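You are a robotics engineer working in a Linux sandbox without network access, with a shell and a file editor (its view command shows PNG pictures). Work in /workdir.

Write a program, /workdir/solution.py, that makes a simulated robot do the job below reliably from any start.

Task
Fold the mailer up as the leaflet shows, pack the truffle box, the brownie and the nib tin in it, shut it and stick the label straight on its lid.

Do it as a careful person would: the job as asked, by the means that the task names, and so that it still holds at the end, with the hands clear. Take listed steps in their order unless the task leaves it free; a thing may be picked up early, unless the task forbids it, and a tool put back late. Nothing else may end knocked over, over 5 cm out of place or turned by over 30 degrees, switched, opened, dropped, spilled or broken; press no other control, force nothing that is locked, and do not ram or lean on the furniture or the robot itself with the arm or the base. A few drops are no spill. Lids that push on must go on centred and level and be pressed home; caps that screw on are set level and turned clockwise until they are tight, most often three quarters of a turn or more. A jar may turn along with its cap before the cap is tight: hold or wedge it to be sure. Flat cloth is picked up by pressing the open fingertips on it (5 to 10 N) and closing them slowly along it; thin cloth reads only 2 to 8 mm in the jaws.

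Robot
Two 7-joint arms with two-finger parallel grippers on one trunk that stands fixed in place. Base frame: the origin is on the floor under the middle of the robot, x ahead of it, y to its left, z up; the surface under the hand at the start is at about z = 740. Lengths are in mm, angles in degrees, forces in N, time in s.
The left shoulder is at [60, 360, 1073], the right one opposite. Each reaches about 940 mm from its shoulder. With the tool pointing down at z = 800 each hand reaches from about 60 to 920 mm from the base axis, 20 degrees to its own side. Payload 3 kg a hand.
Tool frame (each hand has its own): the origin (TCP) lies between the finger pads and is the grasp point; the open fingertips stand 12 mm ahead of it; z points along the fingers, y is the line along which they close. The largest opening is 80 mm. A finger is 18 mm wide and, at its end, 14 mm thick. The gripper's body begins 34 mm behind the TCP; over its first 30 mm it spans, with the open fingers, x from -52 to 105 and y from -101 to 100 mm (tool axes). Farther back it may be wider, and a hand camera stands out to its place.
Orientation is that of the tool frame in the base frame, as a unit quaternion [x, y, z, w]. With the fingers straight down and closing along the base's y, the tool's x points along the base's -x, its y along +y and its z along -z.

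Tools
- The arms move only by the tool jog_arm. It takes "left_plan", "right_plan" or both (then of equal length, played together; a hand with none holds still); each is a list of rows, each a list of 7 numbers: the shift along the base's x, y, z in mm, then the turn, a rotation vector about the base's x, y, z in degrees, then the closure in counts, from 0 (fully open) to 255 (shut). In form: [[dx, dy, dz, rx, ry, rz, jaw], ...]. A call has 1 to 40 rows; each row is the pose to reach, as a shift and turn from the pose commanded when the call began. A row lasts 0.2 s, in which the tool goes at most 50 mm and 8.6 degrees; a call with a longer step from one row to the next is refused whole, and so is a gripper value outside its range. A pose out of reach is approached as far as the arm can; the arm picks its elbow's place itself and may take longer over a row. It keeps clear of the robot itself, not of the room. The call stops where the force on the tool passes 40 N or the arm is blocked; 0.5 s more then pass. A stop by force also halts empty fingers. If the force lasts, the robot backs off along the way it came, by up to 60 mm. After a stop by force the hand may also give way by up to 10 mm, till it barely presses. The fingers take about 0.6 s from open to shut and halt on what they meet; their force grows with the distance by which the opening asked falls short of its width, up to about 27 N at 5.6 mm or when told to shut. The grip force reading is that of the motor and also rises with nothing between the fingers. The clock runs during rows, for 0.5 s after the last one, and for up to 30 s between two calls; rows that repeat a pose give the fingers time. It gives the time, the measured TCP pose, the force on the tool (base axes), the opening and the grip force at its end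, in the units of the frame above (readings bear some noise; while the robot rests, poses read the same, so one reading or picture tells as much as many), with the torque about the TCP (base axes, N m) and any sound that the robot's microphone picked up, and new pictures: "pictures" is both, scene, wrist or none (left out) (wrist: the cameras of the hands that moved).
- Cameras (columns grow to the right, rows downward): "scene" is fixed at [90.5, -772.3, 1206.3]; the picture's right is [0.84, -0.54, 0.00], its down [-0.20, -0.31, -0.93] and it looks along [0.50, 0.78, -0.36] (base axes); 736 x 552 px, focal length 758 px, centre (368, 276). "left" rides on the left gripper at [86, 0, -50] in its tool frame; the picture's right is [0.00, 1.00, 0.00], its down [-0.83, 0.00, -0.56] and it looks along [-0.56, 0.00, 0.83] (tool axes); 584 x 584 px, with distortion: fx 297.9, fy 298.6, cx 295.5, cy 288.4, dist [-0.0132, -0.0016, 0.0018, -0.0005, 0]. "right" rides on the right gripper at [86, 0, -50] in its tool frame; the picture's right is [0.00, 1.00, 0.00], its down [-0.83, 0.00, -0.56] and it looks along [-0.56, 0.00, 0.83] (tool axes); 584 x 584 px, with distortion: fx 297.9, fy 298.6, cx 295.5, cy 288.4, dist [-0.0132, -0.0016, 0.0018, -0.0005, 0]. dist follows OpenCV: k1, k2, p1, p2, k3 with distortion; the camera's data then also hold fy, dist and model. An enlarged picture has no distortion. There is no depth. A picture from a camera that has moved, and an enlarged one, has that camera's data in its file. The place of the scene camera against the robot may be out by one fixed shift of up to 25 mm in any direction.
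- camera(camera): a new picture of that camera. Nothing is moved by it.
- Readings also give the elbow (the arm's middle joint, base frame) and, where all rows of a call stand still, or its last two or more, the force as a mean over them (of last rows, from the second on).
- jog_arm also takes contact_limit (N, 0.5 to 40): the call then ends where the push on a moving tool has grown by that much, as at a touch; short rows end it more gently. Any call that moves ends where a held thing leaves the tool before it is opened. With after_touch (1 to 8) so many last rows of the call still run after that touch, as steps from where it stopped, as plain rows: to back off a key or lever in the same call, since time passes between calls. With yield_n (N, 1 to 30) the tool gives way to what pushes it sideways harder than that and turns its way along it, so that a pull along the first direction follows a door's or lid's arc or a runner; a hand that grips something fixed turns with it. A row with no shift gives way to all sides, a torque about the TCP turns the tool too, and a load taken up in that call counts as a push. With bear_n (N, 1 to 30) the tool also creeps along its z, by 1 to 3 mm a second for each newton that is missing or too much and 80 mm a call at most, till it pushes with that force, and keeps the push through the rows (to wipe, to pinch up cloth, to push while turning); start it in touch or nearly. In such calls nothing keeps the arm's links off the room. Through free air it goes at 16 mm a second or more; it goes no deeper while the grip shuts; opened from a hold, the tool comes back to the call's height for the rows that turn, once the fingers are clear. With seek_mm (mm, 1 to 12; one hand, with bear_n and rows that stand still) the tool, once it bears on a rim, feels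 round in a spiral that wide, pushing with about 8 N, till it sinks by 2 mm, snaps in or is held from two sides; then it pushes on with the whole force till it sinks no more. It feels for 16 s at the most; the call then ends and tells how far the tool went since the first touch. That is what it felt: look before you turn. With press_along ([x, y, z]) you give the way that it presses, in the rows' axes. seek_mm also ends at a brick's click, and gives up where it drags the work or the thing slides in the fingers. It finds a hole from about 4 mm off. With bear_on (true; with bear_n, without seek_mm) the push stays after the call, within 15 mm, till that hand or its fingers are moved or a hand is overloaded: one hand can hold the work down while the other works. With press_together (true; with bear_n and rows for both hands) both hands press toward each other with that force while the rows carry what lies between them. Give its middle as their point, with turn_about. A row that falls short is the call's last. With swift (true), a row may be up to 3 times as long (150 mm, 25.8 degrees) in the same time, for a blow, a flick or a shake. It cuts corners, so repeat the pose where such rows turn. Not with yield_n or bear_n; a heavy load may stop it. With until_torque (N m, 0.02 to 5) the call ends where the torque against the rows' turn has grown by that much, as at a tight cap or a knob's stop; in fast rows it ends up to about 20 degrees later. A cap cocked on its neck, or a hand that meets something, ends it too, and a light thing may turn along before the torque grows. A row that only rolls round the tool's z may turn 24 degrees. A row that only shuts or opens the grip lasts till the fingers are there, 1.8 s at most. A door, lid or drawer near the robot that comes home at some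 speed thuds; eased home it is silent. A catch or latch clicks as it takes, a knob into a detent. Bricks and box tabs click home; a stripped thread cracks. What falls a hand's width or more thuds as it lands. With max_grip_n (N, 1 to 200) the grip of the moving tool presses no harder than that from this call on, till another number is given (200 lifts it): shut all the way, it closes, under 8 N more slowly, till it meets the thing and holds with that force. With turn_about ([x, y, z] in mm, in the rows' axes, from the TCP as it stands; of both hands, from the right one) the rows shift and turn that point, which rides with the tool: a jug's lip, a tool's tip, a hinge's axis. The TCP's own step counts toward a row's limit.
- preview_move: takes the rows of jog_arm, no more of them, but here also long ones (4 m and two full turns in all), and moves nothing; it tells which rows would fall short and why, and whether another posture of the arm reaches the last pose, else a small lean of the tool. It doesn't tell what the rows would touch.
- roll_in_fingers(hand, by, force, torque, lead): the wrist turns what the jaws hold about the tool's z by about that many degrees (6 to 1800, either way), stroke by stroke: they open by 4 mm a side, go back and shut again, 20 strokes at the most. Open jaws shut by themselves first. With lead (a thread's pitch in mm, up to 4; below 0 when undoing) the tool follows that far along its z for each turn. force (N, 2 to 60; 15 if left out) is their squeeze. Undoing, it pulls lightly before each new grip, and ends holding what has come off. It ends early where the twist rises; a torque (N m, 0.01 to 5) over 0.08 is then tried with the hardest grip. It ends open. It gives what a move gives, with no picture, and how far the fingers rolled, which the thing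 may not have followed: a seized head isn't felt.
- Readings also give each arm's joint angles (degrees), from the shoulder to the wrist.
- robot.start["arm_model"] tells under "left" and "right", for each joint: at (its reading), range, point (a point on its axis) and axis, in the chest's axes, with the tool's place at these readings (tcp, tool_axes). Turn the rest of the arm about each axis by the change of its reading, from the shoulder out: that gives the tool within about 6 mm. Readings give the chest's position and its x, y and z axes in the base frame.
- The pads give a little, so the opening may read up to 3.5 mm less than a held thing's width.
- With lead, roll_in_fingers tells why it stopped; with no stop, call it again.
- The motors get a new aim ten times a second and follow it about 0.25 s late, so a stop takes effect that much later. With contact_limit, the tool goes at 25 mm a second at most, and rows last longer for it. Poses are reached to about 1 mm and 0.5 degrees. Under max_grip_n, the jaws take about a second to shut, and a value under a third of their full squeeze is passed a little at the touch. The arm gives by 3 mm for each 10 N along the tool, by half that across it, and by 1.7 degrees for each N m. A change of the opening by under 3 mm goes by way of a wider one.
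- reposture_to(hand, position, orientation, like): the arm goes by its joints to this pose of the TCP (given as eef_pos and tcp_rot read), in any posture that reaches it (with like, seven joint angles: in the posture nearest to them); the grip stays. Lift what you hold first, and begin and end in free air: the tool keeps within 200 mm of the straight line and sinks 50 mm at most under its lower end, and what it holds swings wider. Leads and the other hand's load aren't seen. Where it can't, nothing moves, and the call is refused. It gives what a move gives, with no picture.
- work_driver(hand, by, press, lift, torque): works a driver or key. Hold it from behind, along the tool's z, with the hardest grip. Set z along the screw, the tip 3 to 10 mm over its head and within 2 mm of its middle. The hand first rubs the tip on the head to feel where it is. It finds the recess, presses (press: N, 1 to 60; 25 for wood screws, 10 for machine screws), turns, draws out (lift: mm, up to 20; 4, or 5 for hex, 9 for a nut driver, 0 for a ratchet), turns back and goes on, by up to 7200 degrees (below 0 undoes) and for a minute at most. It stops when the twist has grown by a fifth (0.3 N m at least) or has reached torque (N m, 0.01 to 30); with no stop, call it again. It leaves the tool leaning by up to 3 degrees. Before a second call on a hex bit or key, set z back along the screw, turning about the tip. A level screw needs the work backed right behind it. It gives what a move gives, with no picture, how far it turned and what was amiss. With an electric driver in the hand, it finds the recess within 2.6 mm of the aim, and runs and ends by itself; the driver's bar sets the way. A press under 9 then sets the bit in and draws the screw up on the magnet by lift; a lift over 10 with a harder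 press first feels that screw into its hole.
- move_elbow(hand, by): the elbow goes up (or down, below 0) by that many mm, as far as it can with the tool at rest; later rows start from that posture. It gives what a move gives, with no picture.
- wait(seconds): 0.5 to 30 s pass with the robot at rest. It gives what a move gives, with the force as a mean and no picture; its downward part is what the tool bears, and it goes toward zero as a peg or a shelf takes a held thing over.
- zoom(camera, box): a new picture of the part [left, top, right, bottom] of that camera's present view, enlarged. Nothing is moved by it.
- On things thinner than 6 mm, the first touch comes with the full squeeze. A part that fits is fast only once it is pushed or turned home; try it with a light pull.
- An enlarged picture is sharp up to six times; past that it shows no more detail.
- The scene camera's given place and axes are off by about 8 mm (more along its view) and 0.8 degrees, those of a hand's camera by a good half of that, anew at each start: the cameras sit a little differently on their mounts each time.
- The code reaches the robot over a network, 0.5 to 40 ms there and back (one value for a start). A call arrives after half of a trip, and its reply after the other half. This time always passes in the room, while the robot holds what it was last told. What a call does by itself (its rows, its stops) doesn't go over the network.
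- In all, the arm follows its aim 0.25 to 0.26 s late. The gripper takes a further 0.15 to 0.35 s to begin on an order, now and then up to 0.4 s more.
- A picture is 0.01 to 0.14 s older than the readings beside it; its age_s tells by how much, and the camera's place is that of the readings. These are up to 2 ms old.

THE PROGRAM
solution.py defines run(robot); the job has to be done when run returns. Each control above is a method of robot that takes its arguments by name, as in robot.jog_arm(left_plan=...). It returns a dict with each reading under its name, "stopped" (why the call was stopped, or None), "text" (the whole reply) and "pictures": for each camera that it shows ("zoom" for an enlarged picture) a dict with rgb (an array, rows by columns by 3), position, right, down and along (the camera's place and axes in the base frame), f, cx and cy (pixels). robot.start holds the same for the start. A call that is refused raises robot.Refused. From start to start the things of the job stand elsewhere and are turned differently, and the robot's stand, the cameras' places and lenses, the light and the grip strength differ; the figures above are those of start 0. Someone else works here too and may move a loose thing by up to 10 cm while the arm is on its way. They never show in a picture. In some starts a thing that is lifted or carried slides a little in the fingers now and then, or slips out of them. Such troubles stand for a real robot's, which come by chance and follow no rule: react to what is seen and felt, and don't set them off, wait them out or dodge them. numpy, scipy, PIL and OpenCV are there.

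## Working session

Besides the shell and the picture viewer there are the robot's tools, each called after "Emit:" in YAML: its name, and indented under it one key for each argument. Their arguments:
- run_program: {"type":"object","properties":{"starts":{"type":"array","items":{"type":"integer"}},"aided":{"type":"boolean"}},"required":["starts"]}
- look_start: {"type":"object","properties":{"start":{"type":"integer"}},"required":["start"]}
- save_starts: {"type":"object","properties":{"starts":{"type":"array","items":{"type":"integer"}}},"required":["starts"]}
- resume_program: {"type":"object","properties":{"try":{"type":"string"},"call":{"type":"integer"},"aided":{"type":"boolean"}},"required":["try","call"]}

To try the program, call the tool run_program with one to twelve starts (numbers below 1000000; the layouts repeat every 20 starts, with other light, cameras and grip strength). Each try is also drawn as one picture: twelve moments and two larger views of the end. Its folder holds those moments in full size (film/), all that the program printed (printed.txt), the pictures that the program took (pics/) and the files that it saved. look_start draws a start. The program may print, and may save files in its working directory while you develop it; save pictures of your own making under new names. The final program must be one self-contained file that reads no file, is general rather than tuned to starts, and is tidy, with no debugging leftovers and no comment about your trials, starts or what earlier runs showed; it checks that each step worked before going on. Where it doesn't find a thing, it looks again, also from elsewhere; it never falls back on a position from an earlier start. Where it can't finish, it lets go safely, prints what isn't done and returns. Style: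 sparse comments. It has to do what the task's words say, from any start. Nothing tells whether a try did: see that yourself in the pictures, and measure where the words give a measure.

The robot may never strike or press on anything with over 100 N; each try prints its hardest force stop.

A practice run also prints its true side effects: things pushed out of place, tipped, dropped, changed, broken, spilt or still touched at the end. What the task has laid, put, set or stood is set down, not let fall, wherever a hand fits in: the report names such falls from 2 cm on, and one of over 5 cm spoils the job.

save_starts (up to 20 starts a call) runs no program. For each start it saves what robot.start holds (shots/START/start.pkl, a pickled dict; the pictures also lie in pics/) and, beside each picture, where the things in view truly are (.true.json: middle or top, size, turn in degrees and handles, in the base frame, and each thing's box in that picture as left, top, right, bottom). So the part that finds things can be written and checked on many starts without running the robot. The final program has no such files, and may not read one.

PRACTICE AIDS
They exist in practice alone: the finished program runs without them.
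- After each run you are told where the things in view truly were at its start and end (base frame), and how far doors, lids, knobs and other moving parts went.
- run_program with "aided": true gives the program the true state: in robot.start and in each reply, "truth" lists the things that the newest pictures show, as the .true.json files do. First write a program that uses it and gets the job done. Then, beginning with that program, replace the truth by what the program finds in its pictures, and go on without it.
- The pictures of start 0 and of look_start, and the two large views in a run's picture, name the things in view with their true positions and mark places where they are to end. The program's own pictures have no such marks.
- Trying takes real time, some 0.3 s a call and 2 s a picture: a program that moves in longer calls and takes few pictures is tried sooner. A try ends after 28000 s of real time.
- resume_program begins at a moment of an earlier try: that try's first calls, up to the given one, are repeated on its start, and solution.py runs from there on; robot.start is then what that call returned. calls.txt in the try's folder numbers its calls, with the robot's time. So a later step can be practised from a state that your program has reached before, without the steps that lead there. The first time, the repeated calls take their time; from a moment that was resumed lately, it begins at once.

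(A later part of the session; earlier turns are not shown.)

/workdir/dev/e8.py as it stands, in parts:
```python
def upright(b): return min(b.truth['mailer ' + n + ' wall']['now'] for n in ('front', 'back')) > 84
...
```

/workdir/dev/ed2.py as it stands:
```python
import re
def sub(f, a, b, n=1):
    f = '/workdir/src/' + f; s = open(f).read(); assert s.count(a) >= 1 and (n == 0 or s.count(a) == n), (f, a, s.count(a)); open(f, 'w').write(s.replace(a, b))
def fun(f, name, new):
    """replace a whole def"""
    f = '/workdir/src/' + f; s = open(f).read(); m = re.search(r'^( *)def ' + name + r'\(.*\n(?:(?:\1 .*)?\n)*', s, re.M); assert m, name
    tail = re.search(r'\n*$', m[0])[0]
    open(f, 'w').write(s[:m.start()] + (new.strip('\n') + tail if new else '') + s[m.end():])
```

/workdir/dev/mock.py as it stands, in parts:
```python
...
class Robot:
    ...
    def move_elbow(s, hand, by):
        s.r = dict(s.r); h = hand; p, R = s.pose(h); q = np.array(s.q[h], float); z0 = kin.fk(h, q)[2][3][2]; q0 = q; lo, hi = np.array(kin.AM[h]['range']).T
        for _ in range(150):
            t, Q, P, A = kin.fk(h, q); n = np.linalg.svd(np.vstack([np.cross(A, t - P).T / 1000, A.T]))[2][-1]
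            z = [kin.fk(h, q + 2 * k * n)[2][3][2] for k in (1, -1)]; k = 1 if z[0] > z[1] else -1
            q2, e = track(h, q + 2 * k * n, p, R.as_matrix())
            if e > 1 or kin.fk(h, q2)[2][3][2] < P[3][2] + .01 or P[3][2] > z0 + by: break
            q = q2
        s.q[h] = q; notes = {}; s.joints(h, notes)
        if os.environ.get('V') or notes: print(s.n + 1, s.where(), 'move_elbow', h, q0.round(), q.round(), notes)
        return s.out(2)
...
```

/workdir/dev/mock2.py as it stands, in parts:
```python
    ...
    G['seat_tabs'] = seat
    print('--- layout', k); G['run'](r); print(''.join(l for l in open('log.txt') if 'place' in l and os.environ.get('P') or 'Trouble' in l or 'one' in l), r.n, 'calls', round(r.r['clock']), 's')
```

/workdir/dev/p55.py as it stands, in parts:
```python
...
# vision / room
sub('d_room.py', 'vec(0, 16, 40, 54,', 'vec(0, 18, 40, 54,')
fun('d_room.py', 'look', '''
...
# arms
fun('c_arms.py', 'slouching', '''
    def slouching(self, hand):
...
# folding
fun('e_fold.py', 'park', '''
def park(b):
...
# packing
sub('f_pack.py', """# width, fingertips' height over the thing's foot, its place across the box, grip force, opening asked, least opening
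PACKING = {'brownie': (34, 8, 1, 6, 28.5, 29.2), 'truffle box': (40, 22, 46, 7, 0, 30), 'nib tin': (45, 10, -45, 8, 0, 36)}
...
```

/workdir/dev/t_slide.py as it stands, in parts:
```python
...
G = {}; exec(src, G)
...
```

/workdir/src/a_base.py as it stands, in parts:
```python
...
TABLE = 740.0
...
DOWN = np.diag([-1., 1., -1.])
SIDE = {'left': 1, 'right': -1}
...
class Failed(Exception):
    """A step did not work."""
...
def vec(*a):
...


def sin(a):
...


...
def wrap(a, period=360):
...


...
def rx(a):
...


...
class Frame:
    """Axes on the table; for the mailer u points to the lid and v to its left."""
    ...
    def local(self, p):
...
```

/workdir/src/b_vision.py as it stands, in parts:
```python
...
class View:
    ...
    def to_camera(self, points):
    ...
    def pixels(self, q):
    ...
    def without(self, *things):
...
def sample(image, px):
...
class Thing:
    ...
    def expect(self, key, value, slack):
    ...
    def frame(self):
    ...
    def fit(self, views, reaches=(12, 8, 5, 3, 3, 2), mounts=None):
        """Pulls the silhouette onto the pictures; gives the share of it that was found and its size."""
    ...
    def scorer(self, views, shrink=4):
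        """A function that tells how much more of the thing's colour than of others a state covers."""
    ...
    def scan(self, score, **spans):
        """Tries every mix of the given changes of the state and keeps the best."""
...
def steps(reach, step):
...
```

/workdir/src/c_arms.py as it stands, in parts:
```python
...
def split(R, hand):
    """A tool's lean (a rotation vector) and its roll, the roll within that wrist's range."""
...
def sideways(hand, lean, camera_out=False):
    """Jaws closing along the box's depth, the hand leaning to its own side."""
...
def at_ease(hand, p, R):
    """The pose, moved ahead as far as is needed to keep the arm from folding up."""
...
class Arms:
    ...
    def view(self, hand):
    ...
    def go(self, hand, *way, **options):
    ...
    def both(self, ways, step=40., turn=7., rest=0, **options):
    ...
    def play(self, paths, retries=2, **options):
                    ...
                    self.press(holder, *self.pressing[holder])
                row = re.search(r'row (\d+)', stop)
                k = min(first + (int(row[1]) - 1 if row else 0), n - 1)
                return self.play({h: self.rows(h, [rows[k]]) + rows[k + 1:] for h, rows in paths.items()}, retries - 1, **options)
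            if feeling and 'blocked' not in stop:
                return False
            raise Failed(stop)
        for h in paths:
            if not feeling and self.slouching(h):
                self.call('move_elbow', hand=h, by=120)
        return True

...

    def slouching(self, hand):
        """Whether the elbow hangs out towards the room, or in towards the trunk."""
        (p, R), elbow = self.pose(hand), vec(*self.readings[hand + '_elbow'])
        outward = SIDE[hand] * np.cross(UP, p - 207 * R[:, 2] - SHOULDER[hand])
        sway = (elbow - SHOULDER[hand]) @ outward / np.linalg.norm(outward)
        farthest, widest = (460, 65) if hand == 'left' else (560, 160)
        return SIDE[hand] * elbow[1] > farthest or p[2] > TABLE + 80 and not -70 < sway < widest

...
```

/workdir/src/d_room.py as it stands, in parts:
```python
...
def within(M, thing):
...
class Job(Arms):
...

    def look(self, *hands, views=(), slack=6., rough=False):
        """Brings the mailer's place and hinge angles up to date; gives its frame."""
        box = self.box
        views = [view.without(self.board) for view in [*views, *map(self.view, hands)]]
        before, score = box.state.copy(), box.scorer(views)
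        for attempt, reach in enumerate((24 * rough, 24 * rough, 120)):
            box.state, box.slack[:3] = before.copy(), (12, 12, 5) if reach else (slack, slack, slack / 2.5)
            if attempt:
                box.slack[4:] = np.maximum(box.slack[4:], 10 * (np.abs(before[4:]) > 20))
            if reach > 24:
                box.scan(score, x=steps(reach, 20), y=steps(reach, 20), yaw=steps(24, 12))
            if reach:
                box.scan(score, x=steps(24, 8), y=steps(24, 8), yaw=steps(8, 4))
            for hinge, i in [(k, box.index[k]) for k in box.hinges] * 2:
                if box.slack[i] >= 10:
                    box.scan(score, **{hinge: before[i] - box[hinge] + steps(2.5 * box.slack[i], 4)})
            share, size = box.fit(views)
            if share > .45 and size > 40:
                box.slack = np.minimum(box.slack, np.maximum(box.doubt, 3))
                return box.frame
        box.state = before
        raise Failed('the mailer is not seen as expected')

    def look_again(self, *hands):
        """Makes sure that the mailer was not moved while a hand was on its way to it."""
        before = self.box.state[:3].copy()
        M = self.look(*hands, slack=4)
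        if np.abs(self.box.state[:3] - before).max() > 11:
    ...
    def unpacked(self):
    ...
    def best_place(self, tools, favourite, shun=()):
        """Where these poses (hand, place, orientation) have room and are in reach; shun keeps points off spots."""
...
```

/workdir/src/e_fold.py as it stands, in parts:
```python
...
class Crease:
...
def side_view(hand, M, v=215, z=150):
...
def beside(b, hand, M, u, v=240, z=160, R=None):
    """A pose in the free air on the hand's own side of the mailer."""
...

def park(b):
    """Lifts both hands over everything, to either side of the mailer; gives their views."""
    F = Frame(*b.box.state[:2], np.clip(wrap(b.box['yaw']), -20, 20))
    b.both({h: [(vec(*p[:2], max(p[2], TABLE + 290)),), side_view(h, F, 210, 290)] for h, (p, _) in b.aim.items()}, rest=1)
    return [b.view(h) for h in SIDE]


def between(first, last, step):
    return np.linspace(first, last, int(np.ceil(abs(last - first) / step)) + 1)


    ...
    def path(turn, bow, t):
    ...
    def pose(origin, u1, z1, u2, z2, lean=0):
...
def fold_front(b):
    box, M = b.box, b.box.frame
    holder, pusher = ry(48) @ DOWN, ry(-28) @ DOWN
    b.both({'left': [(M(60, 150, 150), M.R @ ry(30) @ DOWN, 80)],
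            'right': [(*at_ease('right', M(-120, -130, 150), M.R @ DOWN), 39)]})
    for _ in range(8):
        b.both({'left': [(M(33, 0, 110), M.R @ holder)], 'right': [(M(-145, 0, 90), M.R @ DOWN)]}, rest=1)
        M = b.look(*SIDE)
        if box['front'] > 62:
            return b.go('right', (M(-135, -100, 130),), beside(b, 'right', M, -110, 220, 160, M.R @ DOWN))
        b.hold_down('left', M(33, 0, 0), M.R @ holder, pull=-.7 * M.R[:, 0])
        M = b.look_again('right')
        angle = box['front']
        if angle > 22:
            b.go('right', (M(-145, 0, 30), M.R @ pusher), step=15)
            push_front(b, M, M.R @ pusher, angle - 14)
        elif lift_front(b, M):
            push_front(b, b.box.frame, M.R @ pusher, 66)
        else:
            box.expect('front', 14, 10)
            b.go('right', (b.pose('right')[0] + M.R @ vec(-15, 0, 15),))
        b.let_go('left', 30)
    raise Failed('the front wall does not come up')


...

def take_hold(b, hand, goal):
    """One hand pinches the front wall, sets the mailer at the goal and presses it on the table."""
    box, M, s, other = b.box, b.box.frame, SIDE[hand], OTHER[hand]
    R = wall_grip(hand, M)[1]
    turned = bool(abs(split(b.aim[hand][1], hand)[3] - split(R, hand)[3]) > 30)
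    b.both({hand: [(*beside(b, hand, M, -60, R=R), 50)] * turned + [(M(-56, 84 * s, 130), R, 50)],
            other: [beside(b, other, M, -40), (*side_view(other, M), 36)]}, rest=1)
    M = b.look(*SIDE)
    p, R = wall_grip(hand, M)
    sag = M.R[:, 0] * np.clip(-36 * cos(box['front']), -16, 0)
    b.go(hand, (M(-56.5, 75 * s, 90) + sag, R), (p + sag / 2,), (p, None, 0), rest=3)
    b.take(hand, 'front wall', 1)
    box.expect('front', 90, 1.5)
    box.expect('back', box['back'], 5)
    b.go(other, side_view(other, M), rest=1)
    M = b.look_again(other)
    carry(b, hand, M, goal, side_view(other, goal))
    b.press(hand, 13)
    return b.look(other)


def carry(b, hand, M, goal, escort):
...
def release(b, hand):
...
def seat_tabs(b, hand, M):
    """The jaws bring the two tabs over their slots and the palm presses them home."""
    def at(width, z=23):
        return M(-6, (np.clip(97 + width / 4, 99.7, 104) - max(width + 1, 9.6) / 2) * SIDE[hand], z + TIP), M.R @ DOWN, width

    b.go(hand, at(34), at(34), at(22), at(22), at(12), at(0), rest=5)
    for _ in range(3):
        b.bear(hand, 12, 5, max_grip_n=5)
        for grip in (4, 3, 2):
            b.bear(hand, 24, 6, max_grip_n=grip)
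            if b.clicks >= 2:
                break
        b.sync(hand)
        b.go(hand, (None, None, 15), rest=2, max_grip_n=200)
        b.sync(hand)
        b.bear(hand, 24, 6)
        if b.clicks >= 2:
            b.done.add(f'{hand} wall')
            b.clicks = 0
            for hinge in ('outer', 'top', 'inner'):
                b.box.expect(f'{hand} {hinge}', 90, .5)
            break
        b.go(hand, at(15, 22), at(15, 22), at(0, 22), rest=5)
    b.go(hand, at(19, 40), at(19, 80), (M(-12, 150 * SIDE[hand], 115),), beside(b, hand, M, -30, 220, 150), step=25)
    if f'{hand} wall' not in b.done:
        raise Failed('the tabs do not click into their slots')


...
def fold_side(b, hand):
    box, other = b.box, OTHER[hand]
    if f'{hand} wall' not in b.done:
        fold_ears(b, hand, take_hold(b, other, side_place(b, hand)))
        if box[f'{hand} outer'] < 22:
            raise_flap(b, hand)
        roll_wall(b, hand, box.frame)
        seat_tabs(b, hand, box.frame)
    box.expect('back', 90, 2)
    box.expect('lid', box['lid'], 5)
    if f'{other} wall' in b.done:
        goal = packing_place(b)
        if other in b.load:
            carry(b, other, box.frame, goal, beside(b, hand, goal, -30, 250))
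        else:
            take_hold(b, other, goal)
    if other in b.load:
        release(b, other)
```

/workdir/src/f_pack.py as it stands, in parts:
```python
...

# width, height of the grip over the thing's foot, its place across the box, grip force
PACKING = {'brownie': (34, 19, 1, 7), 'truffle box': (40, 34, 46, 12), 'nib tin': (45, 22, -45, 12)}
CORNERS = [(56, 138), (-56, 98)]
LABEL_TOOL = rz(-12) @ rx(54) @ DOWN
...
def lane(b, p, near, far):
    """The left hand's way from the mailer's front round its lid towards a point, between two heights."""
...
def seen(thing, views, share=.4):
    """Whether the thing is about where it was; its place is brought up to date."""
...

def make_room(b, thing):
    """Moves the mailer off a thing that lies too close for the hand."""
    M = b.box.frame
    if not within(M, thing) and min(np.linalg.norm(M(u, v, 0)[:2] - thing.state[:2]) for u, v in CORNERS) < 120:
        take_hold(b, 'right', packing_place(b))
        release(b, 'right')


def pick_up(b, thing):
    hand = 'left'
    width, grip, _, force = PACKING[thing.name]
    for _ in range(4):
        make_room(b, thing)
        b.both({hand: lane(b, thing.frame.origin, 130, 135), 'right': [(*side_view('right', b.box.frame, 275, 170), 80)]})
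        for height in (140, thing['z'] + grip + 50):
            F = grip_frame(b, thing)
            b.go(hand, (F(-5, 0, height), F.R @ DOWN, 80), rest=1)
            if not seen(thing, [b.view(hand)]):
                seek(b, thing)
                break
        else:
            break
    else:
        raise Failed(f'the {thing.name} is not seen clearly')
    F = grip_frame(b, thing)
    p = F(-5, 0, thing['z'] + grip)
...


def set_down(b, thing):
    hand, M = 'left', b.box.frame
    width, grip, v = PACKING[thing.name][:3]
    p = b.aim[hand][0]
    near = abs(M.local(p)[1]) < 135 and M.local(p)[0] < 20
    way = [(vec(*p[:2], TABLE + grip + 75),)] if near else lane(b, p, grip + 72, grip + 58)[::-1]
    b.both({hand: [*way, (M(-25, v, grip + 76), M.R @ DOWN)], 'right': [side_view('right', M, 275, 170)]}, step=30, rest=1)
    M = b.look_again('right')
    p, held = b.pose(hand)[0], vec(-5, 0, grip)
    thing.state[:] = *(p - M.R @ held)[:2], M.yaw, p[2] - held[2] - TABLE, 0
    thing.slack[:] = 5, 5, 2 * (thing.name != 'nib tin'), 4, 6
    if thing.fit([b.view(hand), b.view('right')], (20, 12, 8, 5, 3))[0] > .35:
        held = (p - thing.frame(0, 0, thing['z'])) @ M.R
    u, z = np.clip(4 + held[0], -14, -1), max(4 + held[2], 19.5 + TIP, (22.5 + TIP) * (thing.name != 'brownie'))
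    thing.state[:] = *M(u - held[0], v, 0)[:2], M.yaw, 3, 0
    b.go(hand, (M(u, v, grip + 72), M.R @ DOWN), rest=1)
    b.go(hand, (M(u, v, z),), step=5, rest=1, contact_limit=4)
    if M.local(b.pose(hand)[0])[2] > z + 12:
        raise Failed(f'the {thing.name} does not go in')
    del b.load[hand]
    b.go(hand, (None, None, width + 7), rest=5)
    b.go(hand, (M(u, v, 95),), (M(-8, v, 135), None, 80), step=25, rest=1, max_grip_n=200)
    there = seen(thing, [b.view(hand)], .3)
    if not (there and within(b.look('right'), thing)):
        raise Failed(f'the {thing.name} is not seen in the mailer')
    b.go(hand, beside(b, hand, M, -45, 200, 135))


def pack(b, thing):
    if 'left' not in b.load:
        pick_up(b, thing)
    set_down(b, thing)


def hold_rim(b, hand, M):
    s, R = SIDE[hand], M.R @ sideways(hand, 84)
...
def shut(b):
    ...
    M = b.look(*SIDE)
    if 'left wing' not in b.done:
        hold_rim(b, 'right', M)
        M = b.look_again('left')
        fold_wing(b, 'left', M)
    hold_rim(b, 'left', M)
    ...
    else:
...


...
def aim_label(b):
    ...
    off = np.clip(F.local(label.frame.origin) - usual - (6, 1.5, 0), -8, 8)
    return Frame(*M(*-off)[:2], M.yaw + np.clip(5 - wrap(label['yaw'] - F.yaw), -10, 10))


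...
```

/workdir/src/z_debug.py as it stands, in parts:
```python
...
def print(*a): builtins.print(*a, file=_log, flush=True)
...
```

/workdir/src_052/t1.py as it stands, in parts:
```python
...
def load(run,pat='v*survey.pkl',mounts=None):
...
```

```bash
cd /workdir/dev; cp -r ../src ../src_056; python3 - <<'E'
from ed2 import *
fun('d_room.py','look','''
    def look(self, *hands, views=(), slack=6., rough=False):
        """Brings the mailer's place and hinge angles up to date; gives its frame."""
        box, fits = self.box, []
        views = [view.without(self.board) for view in [*views, *map(self.view, hands)]]
        state, leeway, score = box.state.copy(), box.slack.copy(), box.scorer(views)
        sprung = (np.abs(state) > 20) & (leeway > 0)
        for reach, loose in ((24 * rough, 0), (24 * rough, 10), (120, 0), (120, 10)):
            box.state, box.slack = state.copy(), np.maximum(leeway, loose * sprung)
            box.slack[:3] = (12, 12, 5) if reach else (slack, slack, slack / 2.5)
            if reach > 24:
                box.scan(score, x=steps(reach, 20), y=steps(reach, 20), yaw=steps(24, 12))
            if reach:
                box.scan(score, x=steps(24, 8), y=steps(24, 8), yaw=steps(8, 4))
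            for hinge, i in [(k, box.index[k]) for k in box.hinges] * 2:
                if box.slack[i] >= 10:
                    box.scan(score, **{hinge: state[i] - box[hinge] + steps(2.5 * box.slack[i], 4)})
            share, size = box.fit(views)
            fits.append(((share - .05 * len(fits)) * (size > 40), box.state, np.minimum(box.slack, np.maximum(box.doubt, 3))))
            if max(fit[0] for fit in fits) > .62:
                break
        share, box.state, box.slack = max(fits, key=lambda fit: fit[0])
        if share < .48:
            box.state, box.slack = state, leeway
            raise Failed('the mailer is not seen as expected')
        return box.frame
''')
sub('e_fold.py',"""            for hinge in ('outer', 'top', 'inner'):
                b.box.expect(f'{hand} {hinge}', 90, .5)""","""            for hinge in ('outer', 'top', 'inner', 'front ear', 'back ear'):
                b.box.expect(f'{hand} {hinge}', 90, 0)""")
fun('e_fold.py','park','''
def park(b):
    """Lifts both hands over everything, to either side of the mailer; gives their views."""
    F, ways = Frame(max(b.box['x'], 520), b.box['y'], np.clip(wrap(b.box['yaw']), -20, 20)), {}
    for hand, (p, R) in b.aim.items():
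        q, Q = side_view(hand, F, 210, 290)
        ways[hand] = [at_ease(hand, vec(*p[:2], max(p[2], TABLE + 260)), R), (q, F.R @ DOWN if hand in b.load else Q)]
    b.both(ways, rest=1)
    return [b.view(h) for h in SIDE]
''')
sub('e_fold.py',"""    if f'{other} wall' in b.done:
        goal = packing_place(b)
        if other in b.load:
            carry(b, other, box.frame, goal, beside(b, hand, goal, -30, 250))
        else:
            take_hold(b, other, goal)
    if other in b.load:""","""    if other in b.load and f'{other} wall' in b.done:
        goal = packing_place(b)
        carry(b, other, box.frame, goal, beside(b, hand, goal, -30, 250))
    if other in b.load:""")
fun('f_pack.py','packing_place','''
def holding_tools():
    return [(h, (-56.5, v * s, z), sideways(h, 18, True)) for h, s in SIDE.items() for v, z in ((66, 47), (84, 130))]


def packing_place(b):
    tools = [('left', p, DOWN) for p in ((-45, 265, 90), (-35, 160, 100), (-8, 50, 135), (-5, -45, 40))]
    tools += [('right', (0, -275, 170), sideways('right', 55)), *holding_tools()]
    return b.best_place(tools, (470, 0, -5), [(u, v, t.state[:2], 150) for t in b.unpacked() for u, v in CORNERS])


def shutting_place(b):
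    tools = [(h, (u, v * s, z), sideways(h, lean)) for h, s in SIDE.items() for u, v, z, lean in
             ((-5, 107, 73, 84), (-5, 187, 100, 84), (116, 162, 92, 78), (116, 128, 92, 78), (58, 90, 92, 78))]
    return b.best_place(tools + [('right', (-30, -20, 80), sideways('right', 0, True))], (480, 10, 0))


def move_to(b, goal):
    """Slides the folded mailer to the goal, unless it is about there."""
    M = b.box.frame
    if np.linalg.norm(goal.origin - M.origin) > 22 or abs(wrap(goal.yaw - M.yaw)) > 6:
        take_hold(b, 'right', goal)
        release(b, 'right')
''')
fun('f_pack.py','make_room','')
sub('f_pack.py',"        make_room(b, thing)\n","""        if len(b.unpacked()) == 3 or crowded(b, thing):
            move_to(b, packing_place(b))
""")
sub('f_pack.py',"def pick_up(b, thing):",'''def crowded(b, thing):
    """Whether the thing lies too close to the mailer for the hand."""
    M = b.box.frame
    return not within(M, thing) and min(np.linalg.norm(M(u, v, 0)[:2] - thing.state[:2]) for u, v in CORNERS) < 120


def pick_up(b, thing):''')
sub('f_pack.py',"""    box, M = b.box, b.box.frame
    b.both({h: [beside(b, h, M, -40), (*side_view(h, M), 56)]""","""    if 'left wing' not in b.done:
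        move_to(b, shutting_place(b))
    box, M = b.box, b.box.frame
    b.both({h: [beside(b, h, M, -40), (*side_view(h, M), 56)]""")
sub('f_pack.py',"np.clip(5 - wrap(label","np.clip(1.5 - wrap(label")
sub('f_pack.py',"""# width, height of the grip over the thing's foot, its place across the box, grip force
PACKING = {'brownie': (34, 19, 1, 7), 'truffle box': (40, 34, 46, 12), 'nib tin': (45, 22, -45, 12)}
""","""# width, height of the grip over the thing's foot, grip force
GRIPS = {'brownie': (34, 19, 7), 'truffle box': (40, 34, 12), 'nib tin': (45, 22, 12)}
# where the hand lets go: across the box, how high, and its lean, which keeps the outer finger off the wall
BERTHS = {'brownie': (6, 32, 0), 'truffle box': (50, 42, 12), 'nib tin': (-44, 37.5, -5)}
""")
sub('f_pack.py',"width, grip, _, force = PACKING[thing.name]","width, grip, force = GRIPS[thing.name]")
fun('f_pack.py','set_down','''
def set_down(b, thing):
    hand, M = 'left', b.box.frame
    (width, grip, _), (v, z, lean) = GRIPS[thing.name], BERTHS[thing.name]
    p = b.aim[hand][0]
    near = abs(M.local(p)[1]) < 135 and M.local(p)[0] < 20
    way = [(vec(*p[:2], TABLE + grip + 75),)] if near else lane(b, p, grip + 72, grip + 58)[::-1]
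    b.both({hand: [*way, (M(-25, v, grip + 76), M.R @ DOWN)], 'right': [side_view('right', M, 275, 170)]}, step=30, rest=1)
    M = b.look_again('right')
    p, held = b.pose(hand)[0], vec(-5, 0, grip)
    thing.state[:] = *(p - M.R @ held)[:2], M.yaw, p[2] - held[2] - TABLE, 0
    thing.slack[:] = 5, 5, 2 * (thing.name != 'nib tin'), 4, 6
    if thing.fit([b.view(hand), b.view('right')], (20, 12, 8, 5, 3))[0] > .35:
        held = (p - thing.frame(0, 0, thing['z'])) @ M.R
    u, z, R = np.clip(4 + held[0], -14, -1), max(z, held[2] + 4), M.R @ rx(lean) @ DOWN
    b.go(hand, (M(u, v, grip + 78), R), rest=1)
    for _ in range(3):
        b.go(hand, (M(u, v, z),), step=5, rest=1, contact_limit=4)
        short = M.local(b.pose(hand)[0])[2] - z
        if short < 3.5:
            break
        b.go(hand, (M(u, v, z + short + 8), R), step=5)
        v += 4 * np.sign(lean)
        b.go(hand, (M(u, v, z + short + 8),), rest=1)
    else:
        raise Failed(f'the {thing.name} does not go in')
    del b.load[hand]
    thing.state[:] = *M(u - held[0], v + grip * sin(lean), 0)[:2], M.yaw, 3, 0
    b.go(hand, (None, None, width + 7), rest=5)
    b.go(hand, (M(u, v - 35 * sin(lean), 95),), (M(-8, v, 135), M.R @ DOWN, 80), step=25, rest=1, max_grip_n=200)
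    there = seen(thing, [b.view(hand)], .3)
    if not (there and within(b.look('right'), thing)):
        raise Failed(f'the {thing.name} is not seen in the mailer')
    b.go(hand, beside(b, hand, M, -45, 265, 135))
''')
E
cd /workdir; ./mk; cd dev; (N=a P=1 python3 mock2.py 0 1 2 3 4 5 6 7 8 9 > /tmp/a.txt 2>&1 &  N=b P=1 python3 mock2.py 10 11 12 13 14 15 16 17 18 19 > /tmp/b.txt 2>&1; wait); cat /tmp/a.txt /tmp/b.txt | grep -E 'layout|elbow|flip|j4|reach.:|Trouble|Error' | cut -c1-150
```

```text
--- layout 0
29 fold_front+9 {'r j4': 171, 'hands': 10}
76 take_hold+5 {'r j4': 166}
260 peel_label+20 {'r j4': 166}
262 aim_label+4 {'r j4': 166}
284 smooth_label+14 {'elbow': 432}
--- layout 1
29 fold_front+9 {'r j4': 169}
--- layout 2
29 fold_front+9 {'r j4': 168}
--- layout 3
--- layout 4
--- layout 5
29 fold_front+9 {'r j4': 170}
--- layout 6
32 lift_front+21 {'r reach': '3 [352. -12. 774.] [ 71.  25. -25. 143. -66.   4. 115.]'}
208 take_hold+10 {'r flip': [154, -17, -121, 154, 0, 7, -55]}
217 hold_rim+3 {'relbow': -560}
230 leave_rim+2 {'relbow': -582}
275 peel_label+15 {'relbow': -611}
282 aim_label+4 {'r reach': '13 [456. 100. 864.] [ 164.  -54. -118.  113.  164.   -0. -135.]'}
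294 stick_label+23 {'relbow': -574, 'r reach': '13 [ 486. -176.  910.] [ 122.  -68. -105.  118.  164.  -33.  -78.]'}
295 stick_label+23 move_elbow right [ 122.  -68. -105.  118.  164.  -33.  -78.] [ 122.  -68. -105.  118.  164.  -33.  -78.] {'relbow': -574}
297 smooth_label+2 {'relbow': -581, 'r reach': '21 [ 486. -191.  910.] [ 120.  -68. -105.  119.  164.  -33.  -79.]'}
298 smooth_label+2 move_elbow right [ 120.  -68. -105.  119.  164.  -33.  -79.] [ 120.  -68. -105.  119.  164.  -33.  -79.] {'relbow': -581}
311 smooth_label+14 {'elbow': 425}
--- layout 7
--- layout 8
29 fold_front+9 {'r j4': 167}
--- layout 9
29 fold_front+9 {'r j4': 173}
76 take_hold+5 {'r j4': 166}
--- layout 10
198 take_hold+5 {'r flip': [150, -10, -113, 154, 22, 11, -71]}
214 squeeze_flap+6 move_elbow left [ 11.  43. -25. 115.  81.  99.  21.] [-13.  39.   1. 116.  69.  86.  24.] {'elbow': 416}
215 squeeze_flap+7 {'elbow': 416}
218 squeeze_flap+11 {'elbow': 429}
219 hold_rim+3 {'elbow': 448}
220 hold_rim+5 {'elbow': 423}
221 hold_rim+5 {'elbow': 423}
222 hold_rim+5 {'elbow': 423}
241 close_lid+12 {'r reach': '31 [485. 133. 989.] [164. -66. -90. 101. -67.  85.   0.]'}
243 close_lid+15 {'r reach': '85 [393. 141. 880.] [164. -80. -90. 108. -82.  86.  13.]'}
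245 close_lid+16 {'r reach': '54 [403. 140. 877.] [164. -83. -91. 110. -84.  86.  15.]'}
247 close_lid+19 {'r reach': '37 [416. 139. 864.] [164. -87. -91. 111. -87.  88.  14.]'}
249 close_lid+19 {'r reach': '40 [423. 138. 857.] [164. -91. -89. 110. -91.  91.  14.]'}
251 close_lid+19 {'r reach': '44 [429. 138. 850.] [164. -91. -90. 109. -91.  91.  14.]'}
253 close_lid+19 {'r reach': '45 [433. 137. 846.] [164. -91. -90. 108. -91.  90.  14.]'}
255 close_lid+19 {'r reach': '50 [432. 137. 842.] [164. -91. -91. 107. -91.  90.  14.]'}
257 close_lid+19 {'r reach': '37 [427. 138. 837.] [164. -98. -89. 109. -97.  94.  12.]'}
259 close_lid+20 {'r reach': '65 [391. 141. 828.] [164. -98. -89. 109. -97.  94.  14.]'}
261 close_lid+21 {'r reach': '35 [390. 141. 819.] [164. -99. -92. 115. -99.  92.  14.]'}
262 close_lid+22 {'r reach': '35 [390. 141. 819.] [164. -99. -92. 115. -99.  92.  14.]'}
263 close_lid+22 {'r reach': '35 [390. 141. 819.] [164. -99. -92. 115. -99.  92.  14.]'}
265 close_lid+24 {'r reach': '61 [435. 117. 934.] [164. -85. -91. 112. -86.  87.  13.]'}
267 leave_rim+2 {'elbow': 451}
268 shut+22 {'elbow': 439}
269 peel_label+4 {'r reach': '29 [435. 117. 940.] [164. -79. -90. 110. -79.  86.  10.]', 'relbow': -652}
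270 peel_label+4 move_elbow right [ 99. -80. -83. 137. -78.  88.  24.] [ 97. -54. -87. 138. -63.  66.  18.] {'relbow': -603}
271 peel_label+15 {'relbow': -677}
272 peel_label+15 move_elbow right [  90.  -85. -107.  124.  -38.   69.   -7.] [ 100.  -60. -117.  126.  -10.   59.  -27.] {'relbow': -634}
273 peel_label+16 {'relbow': -633}
279 aim_label+4 {'r reach': '97 [419. 174. 864.] [ 164.  -42. -117.  122.  161.    7. -119.]'}
281 stick_label+14 {'r reach': '78 [418. 129. 858.] [ 164.  -35. -120.  127.  161.   12. -112.]'}
283 stick_label+15 {'r reach': '82 [418. 129. 844.] [ 164.  -38. -121.  127.  161.   13. -115.]', 'hands': 7}
286 stick_label+19 {'r reach': '82 [418. 129. 842.] [ 164.  -39. -121.  127.  161.   13. -115.]'}
289 stick_label+22 {'r reach': '53 [415.  94. 845.] [ 164.  -37. -122.  129.  161.   15. -114.]'}
291 stick_label+23 {'r reach': '2 [401.  50. 885.] [ 164.  -29. -119.  133.  164.   16. -109.]'}
294 smooth_label+2 {'relbow': -564}
295 smooth_label+2 move_elbow right [ 121.  -62. -102.  132.  164.  -18.  -69.] [ 121.  -61. -103.  131.  168.  -18.  -73.] {'relbow': -563}
--- layout 11
--- layout 12
29 fold_front+9 {'r j4': 169}
217 hold_rim+3 {'elbow': 431}
253 leave_rim+2 {'elbow': 434}
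254 shut+22 {'elbow': 423}
--- layout 13
35 fold_front+9 {'r j4': 167}
--- layout 14
29 fold_front+9 {'r j4': 167}
156 pick_up+9 {'elbow': 429}
185 pick_up+9 {'elbow': 435, 'l j4': 173}
186 pick_up+9 move_elbow left [ 24. -24. -38. 174. -31.  29.  17.] [ 19. -23. -31. 174. -25.  28.  12.] {'elbow': 418, 'l j4': 174}
187 pick_up+9 {'elbow': 418, 'l j4': 173}
188 pick_up+19 {'l j4': 173}
189 pick_up+20 {'l j4': 173}
190 pick_up+22 {'l j4': 165}
191 pick_up+23 {'l j4': 165}
192 pick_up+25 {'l j4': 173, 'l reach': '11 [352. 381. 820.] [ 88.   3. -84. 173.  25.   7. -21.]'}
193 set_down+6 {'l j4': 168}
285 smooth_label+14 {'elbow': 428}
--- layout 15
196 take_hold+5 {'r flip': [146, -12, -111, 154, 13, 10, -64]}
236 close_lid+12 {'r reach': '6 [503. 100. 989.] [164. -69. -90.  99. -69.  87.  -7.]'}
238 close_lid+15 {'r reach': '12 [496. 100. 915.] [164. -78. -91. 102. -79.  86.  -4.]'}
265 peel_label+15 {'relbow': -647}
266 peel_label+15 move_elbow right [  96.  -60. -124.  157.  -31.  -16.   23.] [ 121.  -46. -149.  146.  -75.  -34.   75.] {'relbow': -572}
267 peel_label+16 {'relbow': -567}
268 peel_label+16 move_elbow right [ 124.  -48. -148.  146.  -69.  -33.   70.] [ 126.  -47. -150.  145.  -69.  -35.   72.] {'relbow': -560}
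269 peel_label+17 {'relbow': -560}
270 peel_label+17 move_elbow right [ 126.  -47. -150.  145.  -69.  -35.   72.] [ 126.  -47. -150.  145.  -69.  -35.   72.] {'relbow': -560}
271 peel_label+19 {'relbow': -594, 'r j4': 165}
272 peel_label+19 move_elbow right [ 110.  -49. -132.  166.  -38.  -33.   38.] [ 111.  -48. -132.  165.  -39.  -33.   39.] {'relbow': -592, 'r j4': 16
273 peel_label+20 {'relbow': -572, 'r j4': 171}
274 peel_label+20 move_elbow right [  99.  -38. -118.  172.  -43.  -30.   50.] [ 105.  -34. -124.  170.  -51.  -34.   59.] {'r j4': 170}
276 aim_label+4 {'r j4': 170, 'r reach': '10 [434. 136. 864.] [ 164.  -73. -104.  130.   38.  -32.  -18.]'}
278 stick_label+14 {'r reach': '11 [437.  90. 858.] [ 164.  -59. -117.  139.   10.  -32.   20.]'}
280 stick_label+15 {'r reach': '16 [437.  90. 844.] [ 164.  -61. -118.  138.    9.  -32.   18.]', 'hands': 7}
283 stick_label+19 {'r reach': '17 [437.  90. 842.] [ 164.  -62. -118.  138.    9.  -32.   18.]'}
286 stick_label+22 {'r reach': '14 [437.  55. 845.] [ 164.  -54. -126.  142.   -8.  -32.   37.]'}
288 stick_label+23 {'r reach': '24 [432.  33. 865.] [ 160.  -56. -120.  144.   -1.  -32.   28.]', 'relbow': -574}
304 smooth_label+14 {'elbow': 445}
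--- layout 16
29 fold_front+9 {'r j4': 173}
--- layout 17
29 fold_front+9 {'r j4': 167}
217 hold_rim+3 {'elbow': 416}
253 leave_rim+2 {'elbow': 419}
--- layout 18
282 smooth_label+14 {'elbow': 432}
--- layout 19
```

```bash
cd /workdir/dev; ls ../shots | tr '\n' ' '; python3 - <<'E'
from ed2 import *
fun('c_arms.py','slouching','''
    def slouching(self, hand):
        """Whether the elbow hangs out towards the room or has swung well away from upright."""
        _, pitch, swing = self.readings[hand + '_joint angles'][:3]
        out = SIDE[hand] * self.readings[hand + '_elbow'][1] > (420 if hand == 'left' else 540)
        return abs(swing) > 8 and (out or pitch > 10 and abs(swing) > 22 and self.pose(hand)[0][2] > TABLE + 80)
''')
sub('f_pack.py','''def move_to(b, goal):''','''def move_to(b, hand, goal):''')
sub('f_pack.py','''        take_hold(b, 'right', goal)
        release(b, 'right')''','''        take_hold(b, hand, goal)
        release(b, hand)''')
sub('f_pack.py','move_to(b, packing_place(b))',"move_to(b, 'right', packing_place(b))")
sub('f_pack.py','move_to(b, shutting_place(b))',"move_to(b, 'left', shutting_place(b))")
s=open('mock.py').read()
s=s.replace("s.r = dict(s.r); h = hand; p, R","s.elbows = getattr(s, 'elbows', 0) + 1; s.r = dict(s.r); h = hand; p, R")
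open('mock.py','w').write(s)
s=open('mock2.py').read()
s=s.replace("round(r.r['clock']), 's')","round(r.r['clock']), 's', getattr(r, 'elbows', 0), 'lifts')")
open('mock2.py','w').write(s)
E
cat > all.sh <<'E'
#!/bin/bash
cd /workdir; ./mk; cd dev; o=${1:-0}
(N=a P=1 python3 mock2.py $(seq $o $((o+9))) > /tmp/a.txt 2>&1 &  N=b P=1 python3 mock2.py $(seq $((o+10)) $((o+19))) > /tmp/b.txt 2>&1; wait)
cat /tmp/a.txt /tmp/b.txt | grep -E "layout|elbow|flip|j4': 1(69|7)|reach.:|Trouble|Error|lifts" | cut -c1-130 | awk '/layout/{n=0; printf "\n%s", $0; next} /lifts/{printf " | %s", $0; next} n++<4{printf "\n    %s", $0}'
E
chmod +x all.sh; ./all.sh
```

```text
0 1 10 11 119 12 13 14 15 16 17 18 19 2 3 39 4 5 59 6 7 79 8 9 99 
--- layout 0
    29 fold_front+9 {'r j4': 171, 'hands': 10} |  286 calls 578 s 6 lifts
--- layout 1
    29 fold_front+9 {'r j4': 169}
    207 hold_rim+3 {'r flip': [129, -37, -113, 150, 97, 37, 8]}
    253 peel_label+4 {'relbow': -654}
    254 peel_label+4 move_elbow right [ 89. -69. -84. 141. -72.  78.  29.] [ 85. -42. -85. 144. -53.  55.  19.] {'relbow': -571} |  287 calls 572 s 7 lifts
--- layout 2 |  284 calls 563 s 4 lifts
--- layout 3 |  282 calls 561 s 2 lifts
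--- layout 4 |  289 calls 580 s 4 lifts
--- layout 5
    29 fold_front+9 {'r j4': 170} |  284 calls 568 s 4 lifts
--- layout 6
    228 hold_rim+3 {'elbow': 416}
    264 leave_rim+2 {'elbow': 419} |  295 calls 592 s 5 lifts
--- layout 7 |  284 calls 565 s 4 lifts
--- layout 8 |  286 calls 567 s 6 lifts
--- layout 9
    30 fold_front+9 {'r j4': 173}
    285 smooth_label+14 {'elbow': 434} |  286 calls 571 s 6 lifts
--- layout 10
    216 squeeze_flap+6 {'elbow': 451}
    217 squeeze_flap+6 move_elbow left [-20.  39.   9. 116.  66.  82.  25.] [-13.  39.   1. 116.  69.  86.  24.] {'elbow': 416}
    218 squeeze_flap+7 {'elbow': 416}
    221 squeeze_flap+11 {'elbow': 429} |  290 calls 581 s 10 lifts
--- layout 11 |  275 calls 546 s 3 lifts
--- layout 12
    29 fold_front+9 {'r j4': 169}
    254 leave_rim+2 move_elbow left [  1.  31. -23. 136.  73. 100.  11.] [-22.  28.  -0. 136.  67.  90.  14.] {'elbow': 443}
    255 shut+22 {'elbow': 432} |  286 calls 565 s 6 lifts
--- layout 13 |  291 calls 578 s 6 lifts
--- layout 14
    187 pick_up+9 {'l j4': 173, 'elbow': 434}
    188 pick_up+9 move_elbow left [ 24. -24. -38. 174. -31.  29.  16.] [ 18. -23. -30. 174. -25.  28.  12.] {'elbow': 417, 'l j4': 174
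    189 pick_up+9 {'elbow': 418, 'l j4': 173}
    190 pick_up+19 {'l j4': 173} |  290 calls 579 s 10 lifts
--- layout 15
    255 leave_rim+2 move_elbow left [  0.  31. -22. 135.  73.  99.  12.] [-23.  29.   0. 136.  67.  90.  15.] {'elbow': 445}
    256 shut+22 {'elbow': 433} |  287 calls 572 s 7 lifts
--- layout 16
    29 fold_front+9 {'r j4': 173} |  285 calls 573 s 5 lifts
--- layout 17 |  285 calls 569 s 5 lifts
--- layout 18 |  285 calls 567 s 5 lifts
--- layout 19 |  275 calls 543 s 3 lifts
```

```bash
cd /workdir/dev; cat > wall.py <<'E'
import pickle, json, glob, numpy as np, cv2
ims=[]
for k in range(20):
    s=pickle.load(open(f'/workdir/shots/{k}/start.pkl','rb')); c=s['pictures']['scene']; T={}
    for f in glob.glob(f'/workdir/shots/{k}/pics/*.true.json'):
        for t in json.load(open(f))['things']: T[t['name']]=t
    x,y=np.meshgrid(np.arange(900,350,-5.),np.arange(900,200,-3.),indexing='ij')
    q=(np.stack([x,y,0*x+740],-1)-c['position'])@np.c_[c['right'],c['down'],c['along']]
    im=cv2.remap(np.array(c['rgb']),np.float32(q[...,0]/q[...,2]*c['f']+c['cx']),np.float32(q[...,1]/q[...,2]*c['f']+c['cy']),cv2.INTER_LINEAR)
    g=np.log(im.astype(float).mean(2)+10); d=np.median((g[:,:-3]-g[:,3:])[30:80],0); j=np.abs(d[20:140]).argmax()+20
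    print(k,'wall',y[0,j+1],round(d[j],2),'mailer y',T['mailer']['centre'][1],'board',T.get('small beech board',{}).get('centre'), 'label y',T.get('label',{}).get('centre',[0,0])[1])
    im=im.copy(); im[:10,j+1]=(255,0,0); ims.append(im[...,::-1])
cv2.imwrite('/tmp/w.png',np.vstack([np.hstack(ims[i:i+5]) for i in range(0,20,5)]))
E
python3 wall.py
```

```text
0 wall 585.0 0.15 mailer y -91.0 board [687.0, 290.0, 746.0] label y -389.0
1 wall 723.0 0.15 mailer y 95.0 board [623.0, 421.0, 746.0] label y -352.0
2 wall 645.0 0.13 mailer y -58.0 board [659.0, 267.0, 746.0] label y -399.0
3 wall 567.0 0.17 mailer y -3.0 board [627.0, 294.0, 746.0] label y -348.0
4 wall 552.0 0.15 mailer y -106.0 board [561.0, 305.0, 746.0] label y -384.0
5 wall 564.0 0.21 mailer y -48.0 board [515.0, 264.0, 746.0] label y -391.0
6 wall 675.0 0.11 mailer y -112.0 board None label y -327.0
7 wall 555.0 0.09 mailer y -59.0 board [613.0, 274.0, 746.0] label y -460.0
8 wall 774.0 0.1 mailer y 16.0 board [716.0, 375.0, 746.0] label y -343.0
9 wall 579.0 -0.19 mailer y 13.0 board [515.0, 308.0, 746.0] label y -383.0
10 wall 768.0 0.12 mailer y 14.0 board [504.0, 420.0, 746.0] label y -303.0
11 wall 585.0 0.17 mailer y -48.0 board [774.0, 339.0, 746.0] label y -347.0
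12 wall 522.0 0.03 mailer y -2.0 board [520.0, 371.0, 746.0] label y -292.0
13 wall 696.0 0.11 mailer y 5.0 board [594.0, 330.0, 746.0] label y -390.0
14 wall 555.0 0.18 mailer y 3.0 board None label y -374.0
15 wall 585.0 0.21 mailer y 24.0 board [584.0, 333.0, 746.0] label y -289.0
16 wall 591.0 0.13 mailer y -5.0 board [538.0, 273.0, 747.0] label y -338.0
17 wall 630.0 0.12 mailer y 19.0 board None label y -322.0
18 wall 690.0 0.23 mailer y 42.0 board None label y -279.0
19 wall 624.0 0.12 mailer y 12.0 board None label y -360.0
```

View /tmp/w.png

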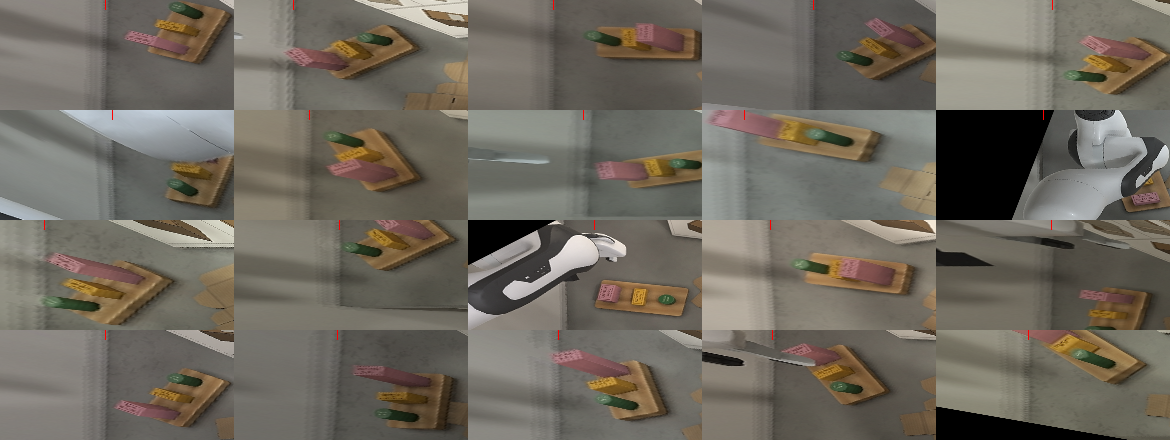

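```bash
cd /workdir/dev; ls -t | head -30 | tr '\n' ' '; cat t_slide.py | head -20; ls ../runs/046_start110 | head -20; ls ../runs/056_start165/f0* | head; ls -d ../runs/04[5-9]* ../runs/05* | xargs -n1 basename | tr '\n' ' '
```

```text
wall.py all.sh mock2.py mock.py drift.py p55.py t_place.py x_stuck.py t_slide.py x_grip.py x_hold.py plans.sh ed2.py exp_head.py e14.py scan.py e13.py pm.py steps.py e12.py steps_041.py e11.py steps_040.py e10.py ed.py steps_039.py e9.py lib0.py e8.py steps_036.py import sys, pickle, numpy as np
np.set_printoptions(precision=0, suppress=True, linewidth=200)
src = ''.join(open('/workdir/src/' + f).read() for f in 'a_base.py b_vision.py c_arms.py d_room.py e_fold.py f_pack.py g_main.py'.split())
G = {}; exec(src, G)
def load(f):
    d = pickle.load(open(f, 'rb')); b = G['Job'].__new__(G['Job'])
    class R: start = {h + k: v for h in ('left', 'right') for k, v in (('_eef_pos', [500, 0, 1000]), ('_tcp_rot', [0, 1, 0, 0]))}
    b.__init__(R())
    for t, (s, k) in zip((b.box, b.leaflet, b.board, b.label, b.feeder, *b.goods), d.pop('things')): t.state, t.slack = s, k
    b.__dict__.update(d); return b
if __name__ == '__main__':
    b = load('/workdir/runs/052_start164/s030.pkl')
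    for t in (b.box, b.leaflet, b.board, b.label, b.feeder): print(t.name, t.state[:4])
    goal = G['Frame'](475, -12, 5); poses = G['drag_path'](b, b.box.frame, goal); print(poses[::6])
    gaps = b.room(); mid = G['Frame'](*poses[12]); 
    for h, s in G['SIDE'].items():
        lean = mid.R.T @ G['ry'](12) @ G['rx'](-14 * s) @ G['DOWN']
        print(h, [(u, v * e, int(gaps(G['HAND_POINTS'] @ lean.T + (u, v * e, 15), poses).min())) for e in (1, -1) for u, v in ((87, 122), (-85, 105), (-85, 30), (170, 30), (170, 100), (0, 110), (0, 180), (140, 60), (87, 50))])
../runs/056_start165/f003_mai.pkl
../runs/056_start165/f012_mai.pkl
../runs/056_start165/f015_mai.pkl
../runs/056_start165/f021_mai.pkl
../runs/056_start165/f025_mai.pkl
../runs/056_start165/f030_mai.pkl
../runs/056_start165/f044_mai.pkl
../runs/056_start165/f049_mai.pkl
../runs/056_start165/f064_mai.pkl
../runs/056_start165/f069_mai.pkl
045_start100 045_start101 045_start102 045_start103 045_start104 045_start105 045_start106 045_start107 045_start108 045_start109 046_start0 047_start119 047_start120 047_start124 047_start129 047_start132 047_start133 048_start0 049_start19 050_start139 050_start140 050_start144 050_start152 051_start140 052_start145 052_start149 052_start153 052_start156 052_start164 052_start172 053_start145 053_start149 054_start149 054_start153 055_start172 056_start165 056_start184 056_start189 056_start192 ls: cannot access '../runs/046_start110': No such file or directory
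```

```bash
cd /workdir/dev; python3 - <<'E'
from ed2 import *
fun('b_vision.py','table_edge','''
def ground_lines(views, x, y):
    """For each row of a grid on the table, how strongly the shade changes across it."""
    total, count = 0, 20
    for view in views:
        q = view.to_camera(np.stack([x, y, np.full_like(x, TABLE)], -1))
        px = view.pixels(q)
        seen = (sample(view.free, px) > .9) & (q[..., 2] > 20)
        seen, shade = seen[4:] & seen[:-4], np.log(sample(view.rgb, px) + 20)
        total = total + (np.minimum(np.abs(shade[4:] - shade[:-4]).sum(2), .4) * seen).sum(1)
        count = count + seen.sum(1)
    return total / count


def table_edge(views, nearest):
    """The x of the table's front edge, which lies about where the blank comes nearest to the robot."""
    x, y = np.meshgrid(np.arange(nearest - 100, nearest + 40), steps(450, 10), indexing='ij')
    lines = ground_lines(views, x, y)
    strong = x[2:-2, 0][lines > np.median(lines[-25:]) + .11]
    return strong.max() - 2 if len(strong) else nearest


def left_wall(views, edge):
    """The y at which the table ends on the left, as far as that matters."""
    x, y = np.meshgrid(np.arange(edge + 30, edge + 430, 5.), np.arange(480, 720, 1.5))
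    lines = ground_lines(views, x, y)
    return min(y[2:-2, 0][lines > np.median(lines[:25]) + .07], default=720)
''')
E
cat > t_wall.py <<'E'
from t_slide import *
import glob, cv2, os
W=[585,723,645,567,552,564,675,555,774,579,768,585,0,696,555,585,591,630,690,624]
def views(f):
    d=pickle.load(open(f,'rb')); out=[]
    for v in d['views']:
        w=G['View'].__new__(G['View']); w.__dict__.update(v); w.rgb=np.float32(cv2.imdecode(v['rgb'],1)); w.free=cv2.imdecode(v['free'],0); w.tones={}; out.append(w)
    return out
if __name__=='__main__':
  for r in sorted(glob.glob('/workdir/runs/04[7-9]*')+glob.glob('/workdir/runs/05*')):
    if not os.path.exists(r+'/f012_mai.pkl') or not os.path.exists(r+'/s012.pkl'): continue
    try: b=load(r+'/s012.pkl')
    except Exception as e: print(r,e); continue
    V=[v.without(b.box,b.board,b.leaflet,*b.goods) for v in views(r+'/f012_mai.pkl')]
    x, y = np.meshgrid(np.arange(b.edge + 30, b.edge + 430, 5.), np.arange(480, 720, 1.5)); l=G['ground_lines'](V,x,y); l-=np.median(l[:25])
    print(r[-12:],W[int(r.split('start')[1])%20],G['left_wall'](V,b.edge),(100*l[:152].reshape(-1,8).max(1)).astype(int))
E
python3 t_wall.py
```

```text
047_start119 624 591.0 [ 3  1  0  0  0  0  0  6  6 27 27  9  0  0  0  0  0  0  0]
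047_start120 585 525.0 [ 0  0  1  8 10 31 27  8  0  0  0  0  0 -1  0  0  0  0  0]
047_start124 552 522.0 [ 2  1  2  7 21 30 26  1 -1 -1 -1 -1 -1 -1 -1 -1  0  0  0]
047_start129 579 589.5 [ 0  0  0  0  0  0  0  6  9 28 29  4 -1 -1 -1 -1 -1 -1 -1]
047_start132 0 592.5 [ 0  0  4  4  0  0  0  6  4 27 27 13 -1 -1 -1 -1 -1 -1  0]
047_start133 696 589.5 [ 0  0  0  0  0  0  0  6  7 28 29  5  0 -1 -1 -1 -1 -1 -1]
050_start139 624 594.0 [ 0  0  0  0  0  0  0  5  6 27 27 15  0  0  0  0  0  0  0]
050_start144 552 523.5 [ 0  0  2  9 14 30 28  9  0  0  0  0  0  0  0  0  0  0  0]
050_start152 0 592.5 [ 0  0  3  3  0 -1 -1  5  5 27 27 13 -1 -1 -2 -2 -2 -1 -1]
052_start145 564 525.0 [ 0  0  0  7  8 32 29  7  0  0  0 -1 -1 -1 -1 -1 -1 -1 -1]
052_start149 579 592.5 [ 0  0  0  0  0  0  0  6  5 29 29 13 -1 -1 -1 -1 -1 -1 -1]
052_start153 696 574.5 [ 0  0  0  0  0  0  0  7  6 29 29  4  0  0 -1 -1 -1 -1 -1]
052_start156 591 522.0 [ 0  0  2  9 15 30 29  4  0  0  0  0  0  0  0  0  0 -1 -1]
052_start164 552 523.5 [ 0  0  1  8 11 30 29  9  0  0  0  0  0  0  0  0  0  0  0]
052_start172 0 591.0 [ 0  0  3  3  0  0  0  6  5 29 29  8 -1 -1 -1 -1 -1 -1 -1]
056_start165 564 522.0 [ 0  0  3  8 22 30 30  3  0  0 -1 -1 -1 -1 -1 -1 -1 -1 -1]
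056_start184 552 523.5 [ 0  0  2  8 23 30 28  3  0  0  0  0  0  0  0  0  0  0  0]
056_start189 579 576.0 [ 0  0  0  0  0  0  0  7  6 29 29  8  0 -1 -1 -1 -1 -1 -1]
056_start192 0 591.0 [ 0  0  3  3  0  0  0  6  6 29 29  7  0  0 -1 -1 -1 -1 -1]
```

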